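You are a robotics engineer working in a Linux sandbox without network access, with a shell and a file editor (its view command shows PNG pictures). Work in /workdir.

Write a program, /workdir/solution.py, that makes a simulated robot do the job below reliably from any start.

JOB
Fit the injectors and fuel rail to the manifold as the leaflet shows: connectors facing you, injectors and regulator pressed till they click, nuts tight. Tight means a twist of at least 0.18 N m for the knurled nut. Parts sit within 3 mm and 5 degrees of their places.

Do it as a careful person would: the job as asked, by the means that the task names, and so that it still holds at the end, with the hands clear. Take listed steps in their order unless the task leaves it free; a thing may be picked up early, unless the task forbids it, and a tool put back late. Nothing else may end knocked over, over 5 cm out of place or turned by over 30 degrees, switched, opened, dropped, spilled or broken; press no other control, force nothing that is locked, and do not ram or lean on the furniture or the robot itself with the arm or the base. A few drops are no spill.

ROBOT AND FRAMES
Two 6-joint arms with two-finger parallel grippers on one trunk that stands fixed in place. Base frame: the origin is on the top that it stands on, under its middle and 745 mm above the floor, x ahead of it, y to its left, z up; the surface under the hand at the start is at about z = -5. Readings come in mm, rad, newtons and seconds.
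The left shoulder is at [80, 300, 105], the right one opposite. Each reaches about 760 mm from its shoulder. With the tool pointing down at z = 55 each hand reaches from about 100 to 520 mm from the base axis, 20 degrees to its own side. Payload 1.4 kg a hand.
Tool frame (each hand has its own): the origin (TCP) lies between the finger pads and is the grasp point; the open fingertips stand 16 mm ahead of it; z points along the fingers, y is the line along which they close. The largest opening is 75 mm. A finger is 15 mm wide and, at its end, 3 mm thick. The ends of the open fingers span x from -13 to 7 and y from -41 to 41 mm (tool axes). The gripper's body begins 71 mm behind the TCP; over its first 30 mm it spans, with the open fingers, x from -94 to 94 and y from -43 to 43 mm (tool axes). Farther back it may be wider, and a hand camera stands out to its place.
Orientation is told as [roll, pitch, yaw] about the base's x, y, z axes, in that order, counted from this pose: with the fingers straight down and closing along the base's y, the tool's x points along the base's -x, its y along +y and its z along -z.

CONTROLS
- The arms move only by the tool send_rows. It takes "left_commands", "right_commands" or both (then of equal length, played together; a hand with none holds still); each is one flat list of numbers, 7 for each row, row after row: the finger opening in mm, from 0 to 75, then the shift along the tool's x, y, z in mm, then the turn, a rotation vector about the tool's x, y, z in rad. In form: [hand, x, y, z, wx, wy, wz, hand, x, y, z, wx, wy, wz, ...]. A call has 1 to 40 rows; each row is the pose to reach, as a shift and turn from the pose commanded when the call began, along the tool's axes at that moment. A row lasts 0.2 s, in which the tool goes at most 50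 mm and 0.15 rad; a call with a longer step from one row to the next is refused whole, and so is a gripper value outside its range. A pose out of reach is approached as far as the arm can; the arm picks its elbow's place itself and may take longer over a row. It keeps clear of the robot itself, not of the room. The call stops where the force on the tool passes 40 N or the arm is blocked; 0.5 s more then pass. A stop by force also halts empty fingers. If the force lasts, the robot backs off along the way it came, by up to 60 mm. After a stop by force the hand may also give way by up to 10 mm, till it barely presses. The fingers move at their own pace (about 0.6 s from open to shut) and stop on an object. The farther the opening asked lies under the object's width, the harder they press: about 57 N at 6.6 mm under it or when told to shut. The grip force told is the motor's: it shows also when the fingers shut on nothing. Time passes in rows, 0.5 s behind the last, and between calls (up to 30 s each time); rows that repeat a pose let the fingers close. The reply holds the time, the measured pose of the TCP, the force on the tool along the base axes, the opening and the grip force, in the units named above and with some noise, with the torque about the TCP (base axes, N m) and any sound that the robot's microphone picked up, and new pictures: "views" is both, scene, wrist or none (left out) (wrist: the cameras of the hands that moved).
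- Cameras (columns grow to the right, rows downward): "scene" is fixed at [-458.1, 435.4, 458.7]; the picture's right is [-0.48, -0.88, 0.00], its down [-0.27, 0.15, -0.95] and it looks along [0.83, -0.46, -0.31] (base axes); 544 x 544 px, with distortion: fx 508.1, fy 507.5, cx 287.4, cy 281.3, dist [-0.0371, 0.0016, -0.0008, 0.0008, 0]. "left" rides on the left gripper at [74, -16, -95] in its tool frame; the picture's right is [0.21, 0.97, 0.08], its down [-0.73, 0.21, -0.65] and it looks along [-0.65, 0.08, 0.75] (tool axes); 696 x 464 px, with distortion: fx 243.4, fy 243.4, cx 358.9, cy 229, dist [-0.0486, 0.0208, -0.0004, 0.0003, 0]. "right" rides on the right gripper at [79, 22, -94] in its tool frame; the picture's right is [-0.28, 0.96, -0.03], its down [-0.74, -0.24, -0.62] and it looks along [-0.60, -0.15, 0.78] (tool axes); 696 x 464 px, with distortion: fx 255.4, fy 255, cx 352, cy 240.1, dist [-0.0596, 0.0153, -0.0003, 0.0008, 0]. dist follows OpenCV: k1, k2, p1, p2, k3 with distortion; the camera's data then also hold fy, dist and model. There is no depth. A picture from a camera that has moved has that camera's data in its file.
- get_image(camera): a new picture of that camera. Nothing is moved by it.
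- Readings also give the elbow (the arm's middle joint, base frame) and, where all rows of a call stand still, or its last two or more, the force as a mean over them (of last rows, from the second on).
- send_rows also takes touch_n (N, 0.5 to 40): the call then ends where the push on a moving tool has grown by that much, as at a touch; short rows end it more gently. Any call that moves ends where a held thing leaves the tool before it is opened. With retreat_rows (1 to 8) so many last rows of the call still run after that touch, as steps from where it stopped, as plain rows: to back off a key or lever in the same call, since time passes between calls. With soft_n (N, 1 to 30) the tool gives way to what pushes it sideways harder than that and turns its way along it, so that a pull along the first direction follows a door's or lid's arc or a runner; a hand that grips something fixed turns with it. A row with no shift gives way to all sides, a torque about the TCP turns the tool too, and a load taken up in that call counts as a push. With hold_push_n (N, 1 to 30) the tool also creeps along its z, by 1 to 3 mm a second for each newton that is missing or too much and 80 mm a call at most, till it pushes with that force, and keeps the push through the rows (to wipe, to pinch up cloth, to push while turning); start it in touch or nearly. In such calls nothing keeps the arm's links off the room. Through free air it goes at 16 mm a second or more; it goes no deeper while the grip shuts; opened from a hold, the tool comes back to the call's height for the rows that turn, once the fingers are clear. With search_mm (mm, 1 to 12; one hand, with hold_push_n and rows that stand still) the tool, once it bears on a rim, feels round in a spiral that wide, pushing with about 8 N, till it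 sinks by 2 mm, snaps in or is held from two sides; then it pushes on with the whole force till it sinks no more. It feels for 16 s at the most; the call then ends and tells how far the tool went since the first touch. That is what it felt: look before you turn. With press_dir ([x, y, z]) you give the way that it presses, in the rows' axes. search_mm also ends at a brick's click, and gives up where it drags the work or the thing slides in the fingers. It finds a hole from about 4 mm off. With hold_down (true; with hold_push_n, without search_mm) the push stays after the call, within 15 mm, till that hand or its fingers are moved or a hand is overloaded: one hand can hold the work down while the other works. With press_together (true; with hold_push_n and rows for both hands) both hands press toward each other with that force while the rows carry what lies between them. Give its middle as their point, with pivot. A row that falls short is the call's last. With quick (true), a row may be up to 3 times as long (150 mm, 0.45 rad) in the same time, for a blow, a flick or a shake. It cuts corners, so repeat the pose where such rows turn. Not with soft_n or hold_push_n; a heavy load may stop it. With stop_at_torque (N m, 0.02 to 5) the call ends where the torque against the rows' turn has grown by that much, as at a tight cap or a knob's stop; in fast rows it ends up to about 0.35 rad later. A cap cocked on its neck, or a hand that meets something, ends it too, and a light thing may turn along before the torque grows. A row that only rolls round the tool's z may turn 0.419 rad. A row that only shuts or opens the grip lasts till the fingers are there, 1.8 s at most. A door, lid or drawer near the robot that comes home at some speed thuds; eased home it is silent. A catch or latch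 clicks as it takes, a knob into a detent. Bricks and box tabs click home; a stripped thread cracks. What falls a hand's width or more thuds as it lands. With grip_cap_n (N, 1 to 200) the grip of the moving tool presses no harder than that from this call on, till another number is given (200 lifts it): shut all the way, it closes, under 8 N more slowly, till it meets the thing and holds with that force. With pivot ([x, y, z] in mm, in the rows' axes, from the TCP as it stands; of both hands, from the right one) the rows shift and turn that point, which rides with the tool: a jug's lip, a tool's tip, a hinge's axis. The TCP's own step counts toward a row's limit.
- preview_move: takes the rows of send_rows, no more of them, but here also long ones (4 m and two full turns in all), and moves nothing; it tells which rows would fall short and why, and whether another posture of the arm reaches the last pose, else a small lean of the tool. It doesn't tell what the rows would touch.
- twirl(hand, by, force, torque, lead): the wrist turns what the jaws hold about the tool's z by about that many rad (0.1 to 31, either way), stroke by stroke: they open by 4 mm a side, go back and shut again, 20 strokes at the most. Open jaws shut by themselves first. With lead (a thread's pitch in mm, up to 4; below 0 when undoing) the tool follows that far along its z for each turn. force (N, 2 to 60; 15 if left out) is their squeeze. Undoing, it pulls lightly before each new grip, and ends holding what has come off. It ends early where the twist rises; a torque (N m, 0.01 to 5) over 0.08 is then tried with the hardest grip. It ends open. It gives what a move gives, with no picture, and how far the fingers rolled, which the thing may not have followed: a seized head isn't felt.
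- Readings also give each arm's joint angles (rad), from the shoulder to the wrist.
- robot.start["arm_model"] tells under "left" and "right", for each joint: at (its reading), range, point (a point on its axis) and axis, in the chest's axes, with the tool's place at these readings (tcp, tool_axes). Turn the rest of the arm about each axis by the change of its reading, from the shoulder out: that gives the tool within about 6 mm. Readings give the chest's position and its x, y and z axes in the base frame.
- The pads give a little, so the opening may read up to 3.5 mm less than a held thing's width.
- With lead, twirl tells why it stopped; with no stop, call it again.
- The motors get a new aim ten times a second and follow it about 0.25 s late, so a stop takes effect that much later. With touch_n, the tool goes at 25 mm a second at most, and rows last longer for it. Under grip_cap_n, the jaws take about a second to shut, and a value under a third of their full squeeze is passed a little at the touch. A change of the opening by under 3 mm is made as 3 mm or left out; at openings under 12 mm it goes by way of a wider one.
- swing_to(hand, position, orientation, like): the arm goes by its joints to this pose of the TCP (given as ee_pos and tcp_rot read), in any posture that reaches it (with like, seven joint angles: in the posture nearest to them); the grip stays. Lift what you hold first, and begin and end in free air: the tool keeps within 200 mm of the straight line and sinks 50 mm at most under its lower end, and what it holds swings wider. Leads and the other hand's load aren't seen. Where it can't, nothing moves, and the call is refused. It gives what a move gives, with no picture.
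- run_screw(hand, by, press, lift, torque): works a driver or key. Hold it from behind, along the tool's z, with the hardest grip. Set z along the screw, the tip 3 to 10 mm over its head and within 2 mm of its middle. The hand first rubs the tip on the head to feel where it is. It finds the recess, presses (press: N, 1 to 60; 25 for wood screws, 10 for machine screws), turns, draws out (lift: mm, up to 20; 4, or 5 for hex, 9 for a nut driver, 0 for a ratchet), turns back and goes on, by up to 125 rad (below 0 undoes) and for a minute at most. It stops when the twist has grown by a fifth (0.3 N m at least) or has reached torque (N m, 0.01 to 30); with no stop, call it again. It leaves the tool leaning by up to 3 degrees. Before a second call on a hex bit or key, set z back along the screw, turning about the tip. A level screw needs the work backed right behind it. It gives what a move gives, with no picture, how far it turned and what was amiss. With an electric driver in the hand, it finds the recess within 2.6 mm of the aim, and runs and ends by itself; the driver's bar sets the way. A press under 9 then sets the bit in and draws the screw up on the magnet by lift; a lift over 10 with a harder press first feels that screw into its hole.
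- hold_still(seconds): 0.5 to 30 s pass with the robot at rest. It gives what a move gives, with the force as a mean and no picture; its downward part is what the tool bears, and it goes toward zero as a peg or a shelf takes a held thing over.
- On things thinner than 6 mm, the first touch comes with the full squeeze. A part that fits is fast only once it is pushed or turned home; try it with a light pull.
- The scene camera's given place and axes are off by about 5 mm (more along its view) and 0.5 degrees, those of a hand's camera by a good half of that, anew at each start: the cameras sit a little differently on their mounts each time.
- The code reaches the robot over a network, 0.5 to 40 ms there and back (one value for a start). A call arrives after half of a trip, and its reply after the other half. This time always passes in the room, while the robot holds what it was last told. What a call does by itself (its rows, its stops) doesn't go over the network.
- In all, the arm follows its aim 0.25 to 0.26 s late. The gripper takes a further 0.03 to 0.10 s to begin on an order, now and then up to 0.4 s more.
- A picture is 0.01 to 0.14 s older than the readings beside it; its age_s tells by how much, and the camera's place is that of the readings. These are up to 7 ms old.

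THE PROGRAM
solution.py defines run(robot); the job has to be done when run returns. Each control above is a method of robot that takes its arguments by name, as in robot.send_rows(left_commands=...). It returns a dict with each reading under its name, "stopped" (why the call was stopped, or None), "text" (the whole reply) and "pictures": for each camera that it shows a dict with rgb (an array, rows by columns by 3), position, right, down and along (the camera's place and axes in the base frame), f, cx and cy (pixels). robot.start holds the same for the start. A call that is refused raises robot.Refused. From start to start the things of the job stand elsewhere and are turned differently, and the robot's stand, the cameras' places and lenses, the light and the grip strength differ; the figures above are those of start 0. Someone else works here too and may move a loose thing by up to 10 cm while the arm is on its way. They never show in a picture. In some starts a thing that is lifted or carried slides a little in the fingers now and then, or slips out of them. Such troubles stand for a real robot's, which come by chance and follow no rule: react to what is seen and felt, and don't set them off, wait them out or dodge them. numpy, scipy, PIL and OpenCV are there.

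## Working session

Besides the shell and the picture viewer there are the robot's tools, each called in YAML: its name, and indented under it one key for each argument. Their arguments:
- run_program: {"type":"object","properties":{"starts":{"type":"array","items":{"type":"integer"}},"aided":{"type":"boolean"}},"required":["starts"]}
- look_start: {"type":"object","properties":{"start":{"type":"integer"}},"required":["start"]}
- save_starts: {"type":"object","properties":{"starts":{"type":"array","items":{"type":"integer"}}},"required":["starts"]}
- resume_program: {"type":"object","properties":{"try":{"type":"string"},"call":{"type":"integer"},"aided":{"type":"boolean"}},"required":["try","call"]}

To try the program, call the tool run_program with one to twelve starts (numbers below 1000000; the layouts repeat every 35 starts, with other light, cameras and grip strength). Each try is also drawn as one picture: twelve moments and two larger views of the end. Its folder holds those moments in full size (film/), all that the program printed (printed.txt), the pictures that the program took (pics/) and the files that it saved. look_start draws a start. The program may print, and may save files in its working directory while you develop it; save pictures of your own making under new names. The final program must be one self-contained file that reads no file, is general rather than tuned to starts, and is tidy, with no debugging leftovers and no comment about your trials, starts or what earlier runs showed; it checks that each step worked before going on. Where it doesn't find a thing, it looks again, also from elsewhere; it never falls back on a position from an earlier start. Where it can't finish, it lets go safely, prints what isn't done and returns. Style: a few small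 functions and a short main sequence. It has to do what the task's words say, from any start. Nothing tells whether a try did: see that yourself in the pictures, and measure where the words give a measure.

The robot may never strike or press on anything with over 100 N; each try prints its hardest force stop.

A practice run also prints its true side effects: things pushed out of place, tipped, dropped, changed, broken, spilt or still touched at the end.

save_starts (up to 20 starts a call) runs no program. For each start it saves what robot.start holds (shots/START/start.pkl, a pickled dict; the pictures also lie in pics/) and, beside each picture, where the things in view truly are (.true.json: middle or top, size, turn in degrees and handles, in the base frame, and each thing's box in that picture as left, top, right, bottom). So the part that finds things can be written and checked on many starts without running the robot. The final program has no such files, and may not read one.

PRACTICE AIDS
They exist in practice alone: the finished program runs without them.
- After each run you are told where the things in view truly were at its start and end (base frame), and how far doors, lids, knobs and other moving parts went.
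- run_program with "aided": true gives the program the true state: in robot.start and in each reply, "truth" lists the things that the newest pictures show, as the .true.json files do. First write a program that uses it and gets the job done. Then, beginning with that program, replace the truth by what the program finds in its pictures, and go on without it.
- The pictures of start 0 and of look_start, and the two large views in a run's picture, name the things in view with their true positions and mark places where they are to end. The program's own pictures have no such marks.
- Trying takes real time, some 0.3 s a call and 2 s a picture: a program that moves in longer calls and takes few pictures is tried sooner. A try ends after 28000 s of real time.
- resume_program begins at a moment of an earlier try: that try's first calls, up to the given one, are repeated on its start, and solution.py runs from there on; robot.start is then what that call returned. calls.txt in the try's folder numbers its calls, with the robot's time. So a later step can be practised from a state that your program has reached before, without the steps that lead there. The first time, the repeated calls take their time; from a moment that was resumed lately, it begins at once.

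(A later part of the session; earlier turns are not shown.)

View /workdir/v/a.png

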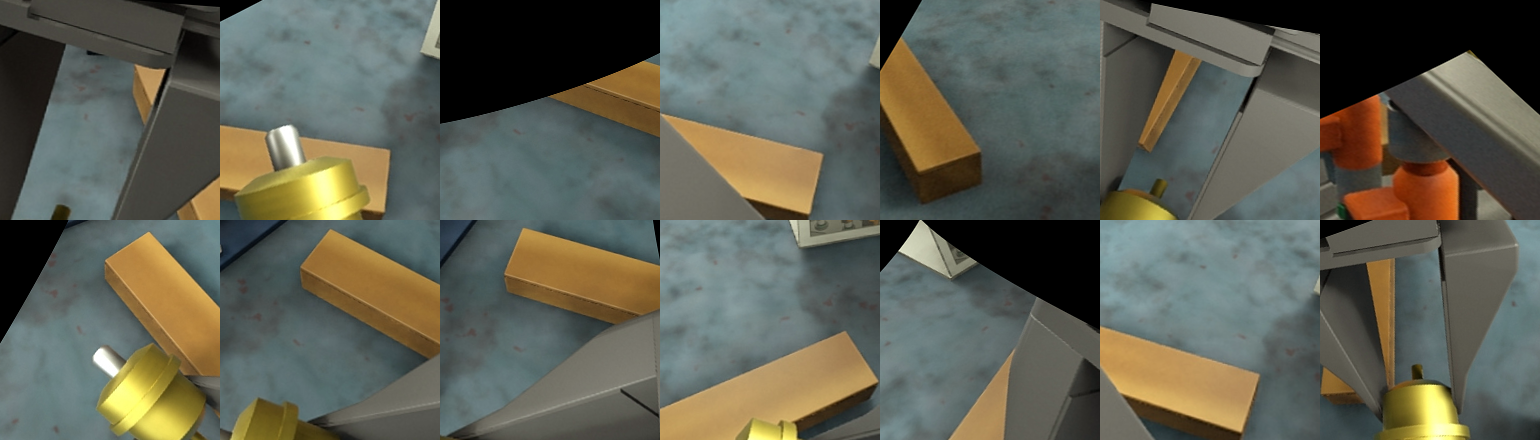

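```bash
cd /workdir && wc -l src/*.py && cat src/l_job.py
```

```text
    81 src/a_geom.py
    63 src/b_kin.py
   289 src/c_arm.py
   105 src/d_cal.py
   119 src/e_shape.py
    51 src/f_models.py
    83 src/g_fit.py
   333 src/h_find.py
   103 src/i_move.py
   176 src/j_bench.py
   300 src/k_grip.py
   308 src/l_job.py
  2011 total


# ---------------------------------------------------------------- fitting the parts

# Heights in the manifold's drawing: of the seat's rim, below which the part has entered, and of its end place;
# then how far off the middle it may be when it has entered, and the push with which it is set in.
Seat = collections.namedtuple("Seat", "rim entered end play push")
SEATS = {"seal": Seat(4, 6, 0, 1.6, 0), "spacer": Seat(STUD_TOP, 93, 4, 3, 1), "injector": Seat(9.6, 7.3, -8.8, 5, 8),
         "rail": Seat(STUD_TOP - 6, 87, RAIL_HEIGHT, 3, 10), "nut": Seat(STUD_TOP, 95, 74, 2, 2), "regulator": Seat(110, 111, 100, 1.4, 9)}
TIGHT = 0.32


def offset(site, t):
    """How far a pose is off a site: sideways, upward, by tilt and by turn."""
    local = inverse(site) @ t
    return norm(local[:2, 3]), local[2, 3], np.arccos(min(local[2, 2], 1)), np.arctan2(local[1, 0], local[0, 0])


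def inspect(bench, arm, thing):
    """Measures with both cameras where a thing is on the manifold."""
    pictures = bench.view([arm, bench.other(arm)], apply(thing.pose, thing.kind.shape.skin(7)), thing)
    if not bench.refit(thing, [bench.register(picture) for picture in pictures], tumbled=True):
        raise Moved(f"the {thing.kind.name} is not where it was put")


def watch(bench, arm):
    """Brings the other hand's camera to where it sees the held thing, from another side than this hand's."""
    points = apply(arm.held, arm.part.kind.shape.skin(7) * [1.15, 1.15, 1])
    poor = [999 * Y] if arm.part.kind.radius < 25 else [999 * X, 999 * Z]
    bench.view([bench.other(arm)], points[points[:, 2] < np.median(points[:, 2])], arm.part, apply(arm.tool, [arm.mount[:3, 3], *poor]))


def feel_in(bench, arm, goal, seat):
    """Lowers the held thing into the mouth of its seat; if it lands on the rim, measures and tries again."""
    rim, entered = (np.array(seat[:2]) - seat.end) * bench.scale
    for attempt in range(12):
        if arm.settle(shifted(goal, (rim + 9) * Z) @ inverse(arm.grip), 2, arm.grip[:3, 3], 7) > 5:
            break
        if attempt % 4 == 0:
            watch(bench, arm)
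        sight(bench, arm)
        if not attempt: save_state(bench, 'over ' + arm.part.kind.name)  # DBG
        tool = shifted(goal, RANDOM.normal(size=3) * [1, 1, 0] * min(0.15 * attempt, 0.8)) @ inverse(arm.grip)
        if arm.settle(shifted(tool, (rim + 3.5) * Z), 1.1, arm.grip[:3, 3], 3, 3) > 5 and attempt > 2:
            break
        before = (arm.held - goal)[:3, 3] - rim * Z  # DBG
        arm.trace(shifted(tool, (entered - 4) * Z), speed=1.5)
        felt = (arm.held - goal)[:3, 3] - rim * Z  # DBG
        if seat.push and (arm.held - goal)[2, 3] < entered + 1:
            sight(bench, arm)
        aside, height, _, _ = offset(pose(goal[:3, 3]), arm.held)
        log('    feel', before, '->', felt, 'seen', (arm.held - goal)[:3, 3] - rim * Z, arm.reply[arm.name + '_ft_force'], true(arm.part, arm))  # DBG
        if aside < seat.play and height < entered:
            return
        arm.rise(rim + 6 - height)
    raise Mishap(f"the {arm.part.kind.name} doesn't go in")


def press(arm, force, point, tool=None):
    """Goes down to a tool pose while it presses at a point, and eases off again. Tells whether it clicked."""
    tool = arm.tool if tool is None else tool
    arm.trace(shifted(tool, -Z), speed=(norm((tool - arm.tool)[:3, 3]) + 1) / 12, lean=arm.lean(-force * Z, point))
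    clicked = arm.heard_click()
    log('    press', force, (arm.tool - tool)[:3, 3], arm.reply[arm.name + '_ft_force'], clicked)  # DBG
    arm.play(np.linspace(arm.aim, arm.aim_for(arm.motors), 5)[1:])
    return clicked or arm.heard_click()


def leant(bench, rail, site, lift):
    """The rail's site, leant about the lugs as far as a wrist needs it to hold the rail so high above there."""
    lugs, angles = bench.scale * np.array([STUDS[0][0], 0, 8]), np.linspace(0, 0.12, 5)
    places = site @ pose(lugs, about(Y, -angles)) @ pose(-lugs)
    costs = [min(Transfer(bench, arm, rail, shifted(place, (lift - HOVER) * Z)).taking.min() for arm in bench.arms) for place in places]
    return places[np.argmin(costs + 18 * angles)]


def set_in(bench, thing, site):
    """Brings a thing to its site and sets it in far enough to stay there."""
    seat = SEATS[thing.kind.name]
    lift = (seat.rim - seat.end) * bench.scale + 18
    place = leant(bench, thing, site, lift) if thing.kind.name == "rail" else site
    arm, goal = bring(bench, thing, place, lift)
    for _ in range(4):
        feel_in(bench, arm, goal, seat)
        if seat.push:
            bench.park(bench.other(arm))
            thing.fast = press(arm, seat.push, site[:3, 3], site @ inverse(place) @ goal @ inverse(arm.grip))
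        if not seat.push or thing.fast or offset(site, arm.held)[1] < (seat.rim - 2.5 - seat.end) * bench.scale:
            let_go(arm)
            return arm
    raise Mishap(f"the {thing.kind.name} can't be pushed in")


def reach(bench, thing, force=0.0, turn=0.0):
    """Brings a hand over a thing that it can press with the force and turn. Returns arm, hold, tool and possible turn."""
    ways, step = [], YAWS[1] * np.sign(turn)
    for arm in bench.arms:
        transfer = Transfer(bench, arm, thing, thing.pose)
        q = np.nan_to_num(arm.joints_for(thing.pose @ transfer.grips.tools))
        lean = -force * arm.jacobian(q, thing.middle)[..., 2, :] / STIFFNESS / 1000
        costs = worst = transfer.taking + 3 * norm(lean) + 30 * np.maximum(0.02 - arm.margin(q + lean), 0)
        for count in range(min(int(np.ceil(abs(turn) / YAWS[1])), 28) + 1):
            worst = np.maximum(worst, np.roll(costs, -count * int(np.sign(turn)), -1))
            total = worst + norm((q - arm.joints) * LEVERS) / 1000 + 3 * max(abs(turn) - abs(count * step), 0)
            best = np.unravel_index(total.argmin(), total.shape)
            ways.append((total[best], arm, best[0], transfer.grips.tools[best], min(turn, count * step, key=abs)))
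    cost, arm, hold, tool, turn = min(ways, key=lambda way: way[0])
    if np.isinf(cost):
        raise Mishap(f"no hand can get at the {thing.kind.name}")
    log('  reach', thing.kind.name, '%.2f' % cost, arm.name, 'hold', hold, 'pitch %.0f' % np.degrees(np.arctan2(tool[2, 0], -tool[2, 2])), 'turn %.0f' % np.degrees(turn))  # DBG
    bench.approach(arm, thing.pose @ tool, HOVER, grips_for(thing.kind, bench.scale).openings[hold])
    bench.register(arm.look())
    return arm, hold, tool, turn


def push_seal(bench, thing, site):
    """Pushes a seal that lies on its ring down into it, with the fingertips."""
    thing.pose = shifted(site, 3 * Z)
    arm, _, tool, _ = reach(bench, thing, 20)
    arm.opening = 9
    arm.settle(shifted(thing.pose @ tool, 11 * Z), 1.2)
    arm.trace(shifted(thing.pose @ tool, 2 * Z), speed=2)
    log('    touch', (arm.tool - thing.pose @ tool)[:3, 3], arm.reply[arm.name + '_ft_force'], arm.width)  # DBG
    press(arm, 18, thing.middle, thing.pose @ tool)
    thing.pose = shifted(site, Z)
    arm.rise(HOVER)
    return arm


def close_on(bench, thing, site, force, turn):
    """Grips a thing that stands in its seat. Returns the arm, its pose with the thing upright, and the possible turn."""
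    leaning, (_, height, _, yaw) = thing.pose, offset(site, thing.pose)
    thing.pose = site @ pose(height * Z, about(Z, yaw))
    arm, _, tool, turn = reach(bench, thing, force, turn)
    near = pose((leaning @ tool)[:3, 3], (thing.pose @ tool)[:3, :3])
    arm.settle(shifted(near, 20 * Z), 1.5)
    arm.settle(near, 1.5, tries=2, speed=5)
    arm.set_jaws(0)
    return arm, thing.pose @ tool, turn


def swivel(arm, tool, site, first, last):
    """Takes the hand round a site's axis, between two angles counted from a tool pose."""
    angles = np.linspace(first, last, 2 + int(abs(last - first) / 0.12))[1:]
    tools = site @ pose(axes=about(Z, angles)) @ inverse(site) @ tool
    arm.trace(*tools, speed=44)
    return tools[-1]


def click_in(bench, thing, site):
    """Turns a thing in its seat the right way round, and then presses it till it clicks."""
    _, height, _, yaw = offset(site, thing.pose)
    wanted, home = 0 if thing.kind.round or abs(yaw) < 0.03 else -yaw, thing.fast and height < 1.5
    arm, tool, turn = close_on(bench, thing, site, 0 if home else 28, wanted)
    if turn:
        tool = swivel(arm, tool, site, 0, turn)
        thing.pose = thing.pose @ pose(axes=about(Z, turn))
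    if turn == wanted and not home:
        thing.fast = any(press(arm, force, site[:3, 3], shifted(tool, -height * Z)) for force in (15, 22, 28, 34)) or thing.fast or height < 1
        thing.pose = shifted(thing.pose, -height * Z)
    arm.set_jaws(arm.width + 14)
    arm.rise(HOVER)
    return arm


def widest_stroke(bench, arm, nut):
    """The widest turn that an arm can give a nut in one go, and the tool pose midway through it."""
    step, width = np.radians(2.5), grips_for(nut.kind, bench.scale).widths[0]
    yaws, pitches = step * np.arange(-72, 72), step * np.arange(-18, 4)[:, None]
    tools = nut.pose @ pose(8.5 * bench.scale * Z, about(Z, yaws) @ about(Y, pitches) @ DOWN) @ pose([-0.5, 0, -16])
    runs = 1 * np.isfinite(tool_costs(arm, tools, width, width + 6, sum(bench.screens(nut), Shape()), 8))
    for k in range(1, len(yaws)):
        runs[:, k] *= runs[:, k - 1] + 1
    pitch, last = np.unravel_index((runs - 7 * abs(pitches)).argmax(), runs.shape)
    return step * (runs[pitch, last] - 1), arm, tools[pitch, last - runs[pitch, last] // 2]


def screw_down(bench, nut, site):
    """Runs a nut some turns down its stud, in short strokes beside the rail, or until it is tight."""
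    height, width = offset(site, nut.pose)[1], grips_for(nut.kind, bench.scale).widths[0]
    nut.pose = shifted(site, max(height - 4, -1) * Z)
    stroke, arm, tool = max((widest_stroke(bench, arm, nut) for arm in bench.arms), key=lambda way: way[0])
    if stroke < 0.15:
        raise Mishap("no hand can turn the nut")
    log('  stroke %.1f' % height, arm.name, np.degrees([stroke, np.arccos(-tool[2, 2])]))  # DBG
    bench.approach(arm, tool, 35, width + 7)
    bench.register(arm.look())
    above, angle = arm.within_reach(shifted(tool, 8 * Z) @ pose(-6 * Z)), 0
    arm.settle(above, 1.5)
    arm.settle(tool, 1.5, tries=2, speed=5)
    for _ in range(int(22 / stroke)):
        arm.learn(swivel(arm, tool, site, angle, stroke / 2), 0.25)
        miss = arm.tool[:3, 3] + 16 * arm.tool[:3, 2] - tool[:3, 3] - 16 * tool[:3, 2]  # DBG
        arm.set_jaws(0, 30 if height > 6.5 else 200)
        angle = stroke * RANDOM.uniform(-0.15, 0.2)
        swivel(arm, tool, site, stroke / 2, angle)
        nut.fast = arm.width > width - 5 and arm.reply[arm.name + "_torque"][2] > TIGHT
        log('      s', miss, arm.width, arm.reply[arm.name + '_finger_force'], arm.reply[arm.name + '_torque'])  # DBG
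        if not nut.fast:
            swivel(arm, tool, site, angle, angle := -stroke / 2)
        arm.set_jaws(width + 6)
        if nut.fast:
            break
    swivel(arm, tool, site, angle, 0)
    arm.trace(above, arm.within_reach(shifted(above, 20 * Z)))
    return arm


def recover(bench, thing, mishap):
    """Puts back what a hand still holds, gets the hands clear, and looks for a thing that is lost."""
    log('MISHAP', mishap, [f.name for f in traceback.extract_tb(mishap.__traceback__)][1:], true(thing))  # DBG
    save_state(bench, 'mishap')  # DBG
    thing.mishaps += 1
    lost = isinstance(mishap, Moved) or any(arm.part and arm.width < 4 for arm in bench.arms)
    if bench.latest and not isinstance(mishap, Hemmed):
        bench.latest[0].shunned.append(bench.latest[1])
    for arm in bench.arms:
        with contextlib.suppress(Mishap):
            if arm.part and arm.width > 4:
                arm.rise(HOVER)
                put_down(bench, arm, arm.part.pose)
        with contextlib.suppress(Mishap):
            if arm.part:
                lost = True
                let_go(arm)
            elif min(clearance(arm, arm.joints[None], arm.width, sum(bench.screens(), Shape()))) < 10:
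                arm.set_jaws(arm.width + 8)
                arm.rise(HOVER)
    if lost or thing.mishaps % 3 == 0:
        bench.find_again(thing)


def choose(bench, name, site):
    """The handiest loose part of a kind. If a search shows none, the rail instead, as the part may lie under that."""
    searches = 0
    while not bench.loose(name):
        if searches and bench.loose("rail") and bench.looks_under < 2:
            bench.looks_under += 1
            return bench.loose("rail")[0]
        if searches == 3:
            raise Mishap(f"no {name} was found")
        bench.search()
        searches += 1
    return min(bench.loose(name), key=lambda thing: (way := norm((thing.pose - site)[:3, 3])) + 200 * thing.mishaps * (way > 20))


def in_the_way(bench, thing, site):
    """The nearest other loose part at the site. For a thing that is hemmed in: the nearest beside it, or else itself."""
    room = thing.shape if thing.hemmed else thing.kind.shape.moved(site)
    gaps = {other: room.gap(apply(other.pose, other.kind.skin), 60).min() + 25 * other.mishaps * thing.hemmed
            for other in bench.things if other is not thing and not other.fitted and other.kind.name in SEATS}
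    return min((other for other in gaps if gaps[other] < (45 if thing.hemmed else 15)), key=gaps.get, default=thing if thing.hemmed else None)


def sits(thing, site):
    aside, height, tilt, yaw = offset(site, thing.pose)
    log('  inspect', thing.kind.name, 'aside %.1f height %.1f tilt %.1f yaw %.1f' % (aside, height, 57.3 * tilt, 57.3 * yaw), thing.fast, true(thing))  # DBG
    return ((thing.fast or thing.kind.name in ("seal", "spacer", "rail")) and -4 < height < (1.5 if thing.kind.name == "seal" else 2.8)
            and aside < 2.5 and tilt < 0.07 and (thing.kind.round or abs(yaw) < 0.045))


def install(bench, name, at, finish):
    """Works at one site until a part is seen to sit there as it should."""
    seat, entered, unsure = SEATS[name], False, False
    site = bench.site(at, seat.end)
    for arm in bench.arms:
        arm.shunned.clear()
    for _ in range(24):
        thing = choose(bench, name, site)
        aside, height, tilt, _ = offset(site, thing.pose)
        entered = (aside < (9 if thing.fast else 4 if seat.push else 3) and tilt < (0.2 if entered else 0.42)
                   and height < (seat.entered - seat.end) * bench.scale + 1)
        blocker, thing.hemmed = None if entered else in_the_way(bench, thing, site), False
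        try:
            if blocker or thing.kind.name != name:
                set_aside(bench, blocker or thing)
            else:
                inspect(bench, bench.arms[0] if unsure and entered else (finish if entered else set_in)(bench, thing, site), thing)
                thing.fitted, unsure = sits(thing, site), False
                save_state(bench, ('done ' if thing.fitted else 'seen ') + name)  # DBG
        except Astray as astray:
            log('MISHAP astray', astray.args[0].kind.name, astray.args[0].middle, true(astray.args[0]))  # DBG
            save_state(bench, 'astray')  # DBG
            bench.find_again(*astray.args)
        except (Mishap, ValueError) as mishap:
            thing.hemmed = isinstance(mishap, Hemmed) or (isinstance(mishap, Moved) and thing.mishaps > 1)
            thing.fast, unsure = thing.fast or any(arm.heard_click() for arm in bench.arms), not unsure
            recover(bench, blocker or thing, mishap)
        if thing.fitted:
            return
    raise Mishap(f"a {name} could not be fitted")


STEPS = [("seal", PORTS, push_seal), ("spacer", STUDS, set_in), ("injector", PORTS, click_in), ("rail", [(0, 0)], click_in),
         ("nut", STUDS, screw_down), ("regulator", [SOCKET], click_in)]


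def run(robot):
    left, bench = [(name, at, finish) for name, sites, finish in STEPS for at in sites], None
    try:
        bench = Bench([Arm(robot, name) for name in ("left", "right")])
        while left:
            install(bench, *left[0])
            del left[0]
    except (Mishap, ValueError) as mishap:
        print(f"Stopped, as {mishap}. Not fitted: {', '.join(step[0] for step in left)}.")
    for arm in bench.arms if bench else ():
        bench.park(arm)
```

```bash
cd /workdir && cat src/k_grip.py
```

```text
# ---------------------------------------------------------------- taking and carrying

# The point gripped, how far ahead of the TCP it lies, the width there, how much wider the fingers open, and a cost.
Hold = collections.namedtuple("Hold", "point depth width spare cost axes", defaults=[np.eye(3)])
MAKESHIFT = 3
HOLDS = {"seal": [Hold(5.5 * Z, 16, 20, 12, 0), Hold(5.5 * Z, 16, 20, 6, 1), Hold(7.5 * Z, 16, 20, 8, 2), Hold(5 * Z, 13, 20, 6, MAKESHIFT)],
         "spacer": [Hold(54 * Z, 8, 18.8, 12, 0)] + [Hold(z * Z, 13, 18.8, 6, MAKESHIFT) for z in (10, 33, 57)],
         "injector": [Hold(78 * Z, 11, 12, 12, 0), Hold(28 * Z, 11, 19, 12, 0.7),
                      Hold((-17.5, 0, 52.4), 11, 12, 9, MAKESHIFT, about(Y, -np.pi / 2))]
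         + [Hold(z * Z, 13.5, width, 6, MAKESHIFT + abs(z - 45) / 50) for z, width in ((10, 9.6), (26, 19), (39, 20), (76, 12))],
         "nut": [Hold(6 * Z, 16, 25.6, 12, 0), Hold(9.5 * Z, 13, 25.6, 6, 2)],
         "regulator": [Hold(40 * Z, 9, 31.4, 12, 0), Hold(42 * Z, 10, 31.4, 12, 0.3), Hold(27 * Z, 6, 40, 12, 1.5),
                       Hold(37.5 * Z, 13, 31.4, 6, MAKESHIFT)],
         "rail": [Hold((0, y, 23), 8, 17.6, 12, abs(y + 10) / 30) for y in (-10, 15, -35)]
         + [Hold((0, y, 23), 13, 17.6, 6, MAKESHIFT + abs(y + 10) / 30) for y in (-10, 25, -45)]
         + [Hold((0, -10, 23.4), 12, 17.8, 10, MAKESHIFT, about(Y, side * np.pi / 2)) for side in (-1, 1)]}
# Tilts at which a toppled thing may be put down on its way back to standing; from the slight ones it rocks upright.
HALFWAY = {"seal": [0.75], "nut": [np.pi / 2], "spacer": [np.pi / 2], "rail": [-0.3, 0.6, -np.pi / 2]}
SQUEEZE = {"seal": 7, "spacer": 35, "injector": 45, "nut": 25, "regulator": 45, "rail": 200}
PITCHES, YAWS = np.radians(np.arange(-180, 180, 7.5)), np.radians(np.arange(0, 360, 7.5))
HOVER, ASKEW = 40, 0.45


class Grips:
    """All the tool poses, in a thing's own frame, in which the fingers may close on it: by hold, pitch and yaw."""

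    def __init__(self, kind, scale):
        points, depths, widths, spares, costs, axes = map(np.array, zip(*HOLDS[kind.name]))
        turns = pose(axes=about(Z, YAWS) @ about(Y, PITCHES[:, None]) @ DOWN)
        self.tools = pose(scale * points, axes)[:, None, None] @ turns @ pose(-depths[:, None] * Z - 0.5 * X)[:, None, None]
        self.widths, self.openings = scale * widths, scale * widths + spares
        self.proper = (costs[:, None, None] < MAKESHIFT) & (PITCHES[:, None] > -1.45) & (PITCHES[:, None] < 1.8)

        def gaps(openings, rises):
            return np.array([[kind.shape.gap(apply(shifted(row, np.outer(rises, Z)[:, None]), hand_balls(round(opening))[:, :3]), 2).min((0, 2))
                              for row in tools] for tools, opening in zip(self.tools, openings)])
        clear = (gaps(self.widths + 1.5, [0]) > 0) & (kind.shape.gap(apply(self.tools, [CAMERA])[..., 0, :], 30) > 28)
        flat = kind.name in ("seal", "nut", "rail")
        self.costs = np.where(clear, costs[:, None, None] + (3 if flat else 0.4) * PITCHES[:, None] ** 2, np.inf)
        self.frees = gaps(self.widths + 12, [10, 20, 35]) > 1


grips_for = functools.lru_cache(maxsize=None)(Grips)


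def tool_costs(arm, tools, width, opening, solid, lift, wanted=True, least=0.6):
    """How awkward it is to come down to each tool pose from so far above; infinite where it can't be done."""
    result = np.full(tools.shape[:-2], np.inf)
    wanted = wanted & (apply(tools, np.vstack((fingers(round(opening)) + PALM).solids))[..., 2].min(-1) > -0.5)
    q = arm.joints_for(shifted(tools[wanted], np.outer([0, 0.2, 0.55, 1], lift * Z)[:, None]))
    margins = arm.margin(q).min(0)
    costs = np.where(margins > 0.025, 4 * np.maximum(0.2 - margins, 0) + 2.5 * np.maximum(0.85 - q[0, :, 2], 0)
                     + 10 * np.maximum(0.65 - q[-1, :, 2], 0) + 2 * np.maximum(q[0, :, 2] + q[0, :, 3] / 2 - 2.8, 0)
                     + 3 * ramp(TRUNK.gap((tools[wanted] @ arm.mount)[:, :3, 3], 52), 52, 30)
                     + sum(2 * np.exp(-(norm((q[0] - bad) * LEVERS) / 150) ** 2) for bad in arm.shunned), np.inf)
    for level, opening in [(q[0], width + 2), *((level, opening) for level in q)]:
        left = np.flatnonzero(np.isfinite(costs))
        for batch in (left[first:first + 200] for first in range(0, len(left), 200)):
            gaps, heights = clearance(arm, level[batch], opening, solid, most=6)
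            costs[batch] += np.where((gaps > least) & (heights > -0.6), 0.04 * np.maximum(6 - gaps, 0) ** 2 + 3 * (gaps < 0.6), np.inf)
    result[wanted] = costs
    return result


def yaw_costs(kind, exact):
    """The cost of putting a thing down turned about its axis, by yaw at taking and yaw at putting."""
    turns = abs((YAWS - YAWS[:, None] + np.pi) % (2 * np.pi) - np.pi)
    return 0 * turns if kind.round else np.where(turns < 0.01, 0, np.inf) if exact else 0.3 * turns


class Transfer:
    """The ways in which one arm can take a thing from where it lies."""

    def __init__(self, bench, arm, thing, start, anyhow=False):
        self.arm, self.kind, self.grips = arm, thing.kind, grips_for(thing.kind, bench.scale)
        other = bench.other(arm)
        self.solid = sum(bench.screens(thing), arm_shape(other, other.true_joints(PARK, 0)))
        wanted = np.isfinite(self.grips.costs) & (self.grips.proper | anyhow)
        self.taking = self.costs(start, HOVER, wanted, -2 if anyhow else 0.6) + self.grips.costs

    def costs(self, t, lift, wanted, least=0.6):
        tools = t @ self.grips.tools
        wanted = wanted & ((abs(tools[..., 2, 1]) < ASKEW) | (self.kind.name == "rail"))
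        return 4 * abs(tools[..., 2, 1]) + [tool_costs(self.arm, tools[k], width, self.grips.openings[k], self.solid, lift, wanted[k], least)
                                            for k, width in enumerate(self.grips.widths)]

    def blindness(self, place):
        """For each grip at a place, the cost of the hand's camera looking from behind something or from too low."""
        eyes = (place @ self.grips.tools @ self.arm.mount)[..., :3, 3]
        hidden = np.mean([self.solid.hides(point, eyes.reshape(-1, 3)) for point in apply(place, 9 * circle(8))], 0)
        return 2 * hidden.reshape(eyes.shape[:-1]) + 1.2 * ramp(eyes[..., 2], 125, 100)

    def to(self, place, lift, final):
        """The cheapest way to a place: cost, arm, number of the hold, tool in the thing's frame, and the thing's pose there."""
        turning = yaw_costs(self.kind, exact=self.kind.name == "rail" or not final)
        taking = np.where((self.grips.frees | (place[2, 2] < 0.99)) & (self.grips.proper | (not final)), self.taking, np.inf)[..., None] + turning
        putting = self.costs(shifted(place, 3 * final * Z), lift - 3 * final, np.isfinite(taking.min(-2)))
        if final:
            putting = 2 * (putting + self.grips.costs) + self.blindness(shifted(place, (lift - 7) * Z))
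        total = taking + putting[..., None, :]
        hold, pitch, taken, put = np.unravel_index(total.argmin(), total.shape)
        tools = self.grips.tools[hold, pitch]
        return total.min(), self.arm, hold, tools[taken], place @ tools[put] @ inverse(tools[taken])


def cheapest(transfers, place, lift, final):
    return min((transfer.to(place, lift, final) for transfer in transfers), key=lambda way: way[0])


def free_places(bench, thing):
    """Resting poses on the bench with room round them, the roomiest and handiest first."""
    spots = RANDOM.uniform([150, -420, 0], [420, 420, 0], (600, 3))
    rests = thing.kind.rests
    if thing.kind.name in HALFWAY:
        rests = thing.kind.resting(np.outer([0] + HALFWAY[thing.kind.name] * int(thing.pose[2, 2] < 0.5), Y))
    places = pose(spots, about(Z, RANDOM.uniform(-np.pi, np.pi, 600))) @ RANDOM.choice(rests, 600)
    room = sum(bench.screens(thing), Shape()).gap(apply(places, thing.kind.shape.skin(10)), 50).min(1)
    return places[[k for k in np.argsort(abs(spots[:, 1]) / 12 - room) if room[k] > 12]]


def plan(bench, thing, place, lift):
    """A way to the place or, failing that, to a spot on the bench from which there is one. Tells which it is."""
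    transfers = [Transfer(bench, arm, thing, thing.pose, anyhow=True) for arm in bench.arms]
    best = cheapest(transfers, place, lift, True) if place is not None else (np.inf,)
    least, direct, tried = best[0] - 1.2, True, 0
    for spot in free_places(bench, thing)[:150] if least > min(transfer.taking.min() for transfer in transfers) + 2.5 else []:
        there = cheapest(transfers, spot, HOVER, False)
        if there[0] < least:
            on = [Transfer(bench, arm, thing, there[4]) for arm in bench.arms] if place is not None else []
            cost, tried = there[0] + (min(cheapest(on, place, lift, True)[0], 100 - 80 * spot[2, 2]) if on else 0), tried + 1
            if cost < least:
                least, best, direct = cost, there, False
            if tried >= (6 if least < 20 else 20 if least < 60 else 40):
                break
    if np.isinf(best[0]):
        raise Hemmed(f"no hand can take the {thing.kind.name}")
    log('plan', thing.kind.name, thing.middle, 'direct' if direct else 'relay', '%.2f' % best[0], best[1].name, 'hold', best[2], 'pitch %.0f' % np.degrees(np.arctan2(best[3][2, 0], -best[3][2, 2])), best[4][:3, 3])  # DBG
    return direct, *best[1:]


def drawn_back(tool):
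    """The pose near a grip from which the open hand can go straight up, with no finger under the thing."""
    return tool @ pose(-18 * Z * (abs(tool[2, 1]) > ASKEW + 0.05))


def way_out(bench, thing):
    """The shortest slide after which a thing can go straight up, as the arms' mounts overhang the bench."""
    slides = np.multiply.outer(np.arange(0, 160, 8), circle(16))
    skins = apply(thing.pose, thing.kind.shape.skin(4)) + slides[:, :, None]
    under = np.minimum(TRUNK.gap(skins + 20 * Z, 6), TRUNK.gap(skins + 45 * Z, 6)).min(-1) < 5
    room = sum(bench.screens(thing), Shape()).gap(skins + 5 * Z, 2).min(-1)
    barred = np.minimum.accumulate(room) < room[0] - 1
    return slides.reshape(-1, 3)[np.argmin(norm(slides) + 1000 * under + 300 * barred)]


def take(bench, arm, thing, hold, tool):
    """Looks at a thing and its neighbours from just above it and, unless one has shifted, grips it and lifts it."""
    grips, expected = grips_for(thing.kind, bench.scale), thing.pose
    bench.approach(arm, thing.pose @ tool, HOVER, grips.openings[hold])
    picture = arm.look()
    in_view = sum(bench.screens(thing), Shape()).hides(picture.eye, apply(thing.pose, thing.kind.inside)).mean() < 0.4
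    if in_view and arm.doubt(arm.motors) > 1:
        align(picture, thing.kind.shape, thing.pose, bench.screens(thing), 0)
    if not bench.refit(thing, [picture], least=0.53 if thing.kind.name == "rail" else 0.45) and in_view:
        raise Moved(f"the {thing.kind.name} is gone")
    for other in bench.things:
        if other is not thing and not other.confirmed and bench.gone(other, [picture]):
            raise Astray(other)
    if norm((thing.pose @ tool - expected @ tool)[:3, 3]) > 5 + thing.kind.radius / 40:
        return
    near = drawn_back(thing.pose @ tool)
    arm.settle(shifted(near, 32 * Z), 2, tries=2)
    arm.settle(shifted(near, 14 * Z), 1.5)
    arm.settle(near, 1.2, tries=3, speed=5)
    if not np.allclose(near, thing.pose @ tool):
        arm.settle(thing.pose @ tool, 1.2, tries=3, speed=5)
    arm.set_jaws(0, SQUEEZE[thing.kind.name])
    log('  grip', thing.kind.name, 'width', arm.width, 'of %.1f' % grips.widths[hold], arm.reply[arm.name + '_finger_force'], 'off', (inverse(thing.pose @ tool) @ arm.tool)[:3, 3])  # DBG
    if not (-9 if thing.kind.name == "seal" else -4.5) < arm.width - grips.widths[hold] < (3.4 if thing.kind.name == "rail" else 3):
        arm.set_jaws(grips.openings[hold])
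        arm.rise(HOVER)
        raise Moved(f"the fingers missed the {thing.kind.name}")
    slid = (inverse(arm.tool) @ thing.pose @ tool)[:3, 3] * [1, 0, 1]
    arm.part, thing.fast = thing, False
    arm.grip = arm.first_grip = shifted(inverse(tool), slid)
    if (slide := way_out(bench, thing)).any():
        thing.pose = shifted(thing.pose, slide)
        arm.trace(shifted(arm.tool, 4 * Z), shifted(arm.tool, slide + 4 * Z), speed=5)
    arm.rise(HOVER)


def let_go(arm):
    """Opens the hand and takes it up. The cap on the grip stays till then, as a harder squeeze would pop a seal out."""
    squeeze, arm.part.pose, arm.part = SQUEEZE[arm.part.kind.name], arm.held, None
    arm.trace(arm.tool)
    arm.set_jaws(arm.width + 13, squeeze)
    log('  let go', arm.opening, arm.width)  # DBG
    arm.bias = np.zeros(6)
    arm.trace(drawn_back(arm.tool), speed=5, grip_cap_n=200)
    arm.rise(60)


def sight(bench, arm):
    """Measures with both cameras how a thing that is held over the manifold sits in the hand."""
    kind, pictures = arm.part.kind, [bench.register(hand.look()) for hand in bench.arms]
    screens = bench.screens() + [(fingers(round(arm.width)) + PALM + PALM.moved(pose([-3, 0, 6]))).moved(arm.tool)]
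    first, pads, across, fits = arm.tool @ arm.first_grip, apply(arm.tool, [10 * Z])[0], arm.first_grip[1] * [1, 1, 1, 0], []
    squash = np.eye(4) - np.outer(across, across) * (1 - (arm.width + 1) / (20 * bench.scale) if kind.name == "seal" else 0)
    for slide, tries, worth in (2.5, 60, 1), (6, 200, 0.75):
        twists = leeway(first, [slide, 0.5, slide], [0.012, 0.025 * slide, 0.012], pads, arm.tool[:3, :3])
        t, support, _ = fit(kind.shape, first @ squash, pictures, twists, screens, tries, 7 + 2 * slide)
        fits.append((worth * support, t @ np.linalg.inv(squash)))
        if support > 0.8 * kind.support:
            break
    support, t = max(fits, key=lambda one: one[0])
    log('    sight', kind.name, '%.2f' % support, len(fits), (twist_between(arm.held, t).reshape(2, 3) @ arm.tool[:3, :3] * [[1], [57]]).ravel())  # DBG
    snap('sight', kind, t @ squash, pictures, screens)  # DBG
    if support > 0.4 * kind.support:
        arm.grip = inverse(arm.tool) @ t


def put_down(bench, arm, place):
    thing, tool = arm.part, place @ inverse(arm.grip)
    bench.approach(arm, tool, HOVER)
    arm.settle(shifted(tool, 8 * Z), 2)
    arm.trace(shifted(tool, -1.5 * Z), speed=3)
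    let_go(arm)
    thing.pose = place
    if thing.kind.name in ("seal", "rail") and place[2, 2] < 0.99:
        raise Moved(f"the {thing.kind.name} was left to rock")


def bring(bench, thing, place, lift):
    """Carries a thing to so far above a place, by way of the bench if need be. Returns the arm and the pose to reach."""
    for _ in range(5):
        direct, arm, hold, tool, goal = plan(bench, thing, place, lift)
        take(bench, arm, thing, hold, tool)
        if arm.part and direct:
            bench.approach(arm, goal @ tool, lift)
            return arm, goal
        if arm.part:
            put_down(bench, arm, goal)
    raise Mishap(f"the {thing.kind.name} can't be brought to its place")


def pushes(bench, thing):
    """Random points of a thing, ways to push them, and costs: it is best pushed through its middle and toward open ground."""
    count, skin, ways = 200000, apply(thing.pose, thing.kind.shape.skin(3)), circle(36)
    room = sum(bench.screens(thing), Shape()).gap(skin + np.multiply.outer([0, 15, 30, 45], ways)[:, :, None], 40).min(-1)
    costs = np.where(room.min(0) > min(room[0, 0], 2) - 2, norm(thing.middle + 45 * ways - 250 * X) / 30 - room[-1] / 15, np.inf)
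    k, share = RANDOM.integers(36, size=count), RANDOM.uniform(0.1, 0.6, count)
    if thing.kind.name == "rail":
        points = RANDOM.choice(skin[skin[:, 2] > 4], count)
        levers = abs(np.cross(points - thing.middle, ways[k])[:, 2])
        costs = np.where(thing.shape.gap(points - 8 * ways[k], 8) > 6, costs[k] + levers / 25, np.inf)
    else:
        points, costs = thing.middle * [1, 1, 0] + np.outer(skin[:, 2].min() + share * np.ptp(skin[:, 2]), Z), costs[k] + share
    some = np.argsort(np.isinf(costs))[:40000]
    return points[some], ways[k[some]], costs[some]


def plan_shove(bench, arm, thing):
    """The best stroke by which the shut fingers push a thing: its cost, the arm, and the first and last pose."""
    (points, ways, costs), solid = pushes(bench, thing), bench.solid(arm, thing)
    behind, leans = RANDOM.uniform(8, 55, (len(costs), 1)), spin(RANDOM.normal(size=ways.shape) * [0.5, 0.5, 0])
    firsts = pose(points - behind * ways, leans @ about(Z, RANDOM.choice(YAWS, len(costs))) @ DOWN) @ pose(-16 * Z)
    costs += behind[:, 0] / 15 + tool_costs(arm, firsts, 0, 2, solid + thing.shape, HOVER, np.isfinite(costs))
    for part in 0.35, 0.7, 1:
        lasts = shifted(firsts, part * (behind + 28 + thing.kind.radius / 10) * ways)
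        costs += tool_costs(arm, lasts, 0, 2, solid, 20, np.isfinite(costs)) / 3
    return costs.min(), arm, firsts[costs.argmin()], lasts[costs.argmin()]


def shove(bench, thing):
    for arm in bench.arms:
        bench.park(arm)
    cost, arm, first, last = min((plan_shove(bench, arm, thing) for arm in bench.arms), key=lambda way: way[0])
    if np.isinf(cost):
        raise Hemmed(f"no hand can get at the {thing.kind.name}")
    log('shove', thing.kind.name, arm.name, '%.2f' % cost, first[:3, 3], last[:3, 3], first[:3, 2])  # DBG
    bench.approach(arm, first, HOVER, 1)
    arm.settle(shifted(first, 14 * Z), 1.5)
    arm.settle(first, 1.5, tries=2, speed=5)
    arm.trace(last, speed=2.5)
    arm.rise(HOVER)
    thing.pose = shifted(thing.pose, (last - first)[:3, 3] / 2)
    raise Moved(f"the {thing.kind.name} was pushed along")


def set_aside(bench, thing):
    """Puts a thing where there is room round it; if no hand can take it, it is pushed."""
    try:
        _, arm, hold, tool, goal = plan(bench, thing, None, HOVER)
    except Hemmed:
        return shove(bench, thing)
    take(bench, arm, thing, hold, tool)
    if arm.part:
        put_down(bench, arm, goal)
```

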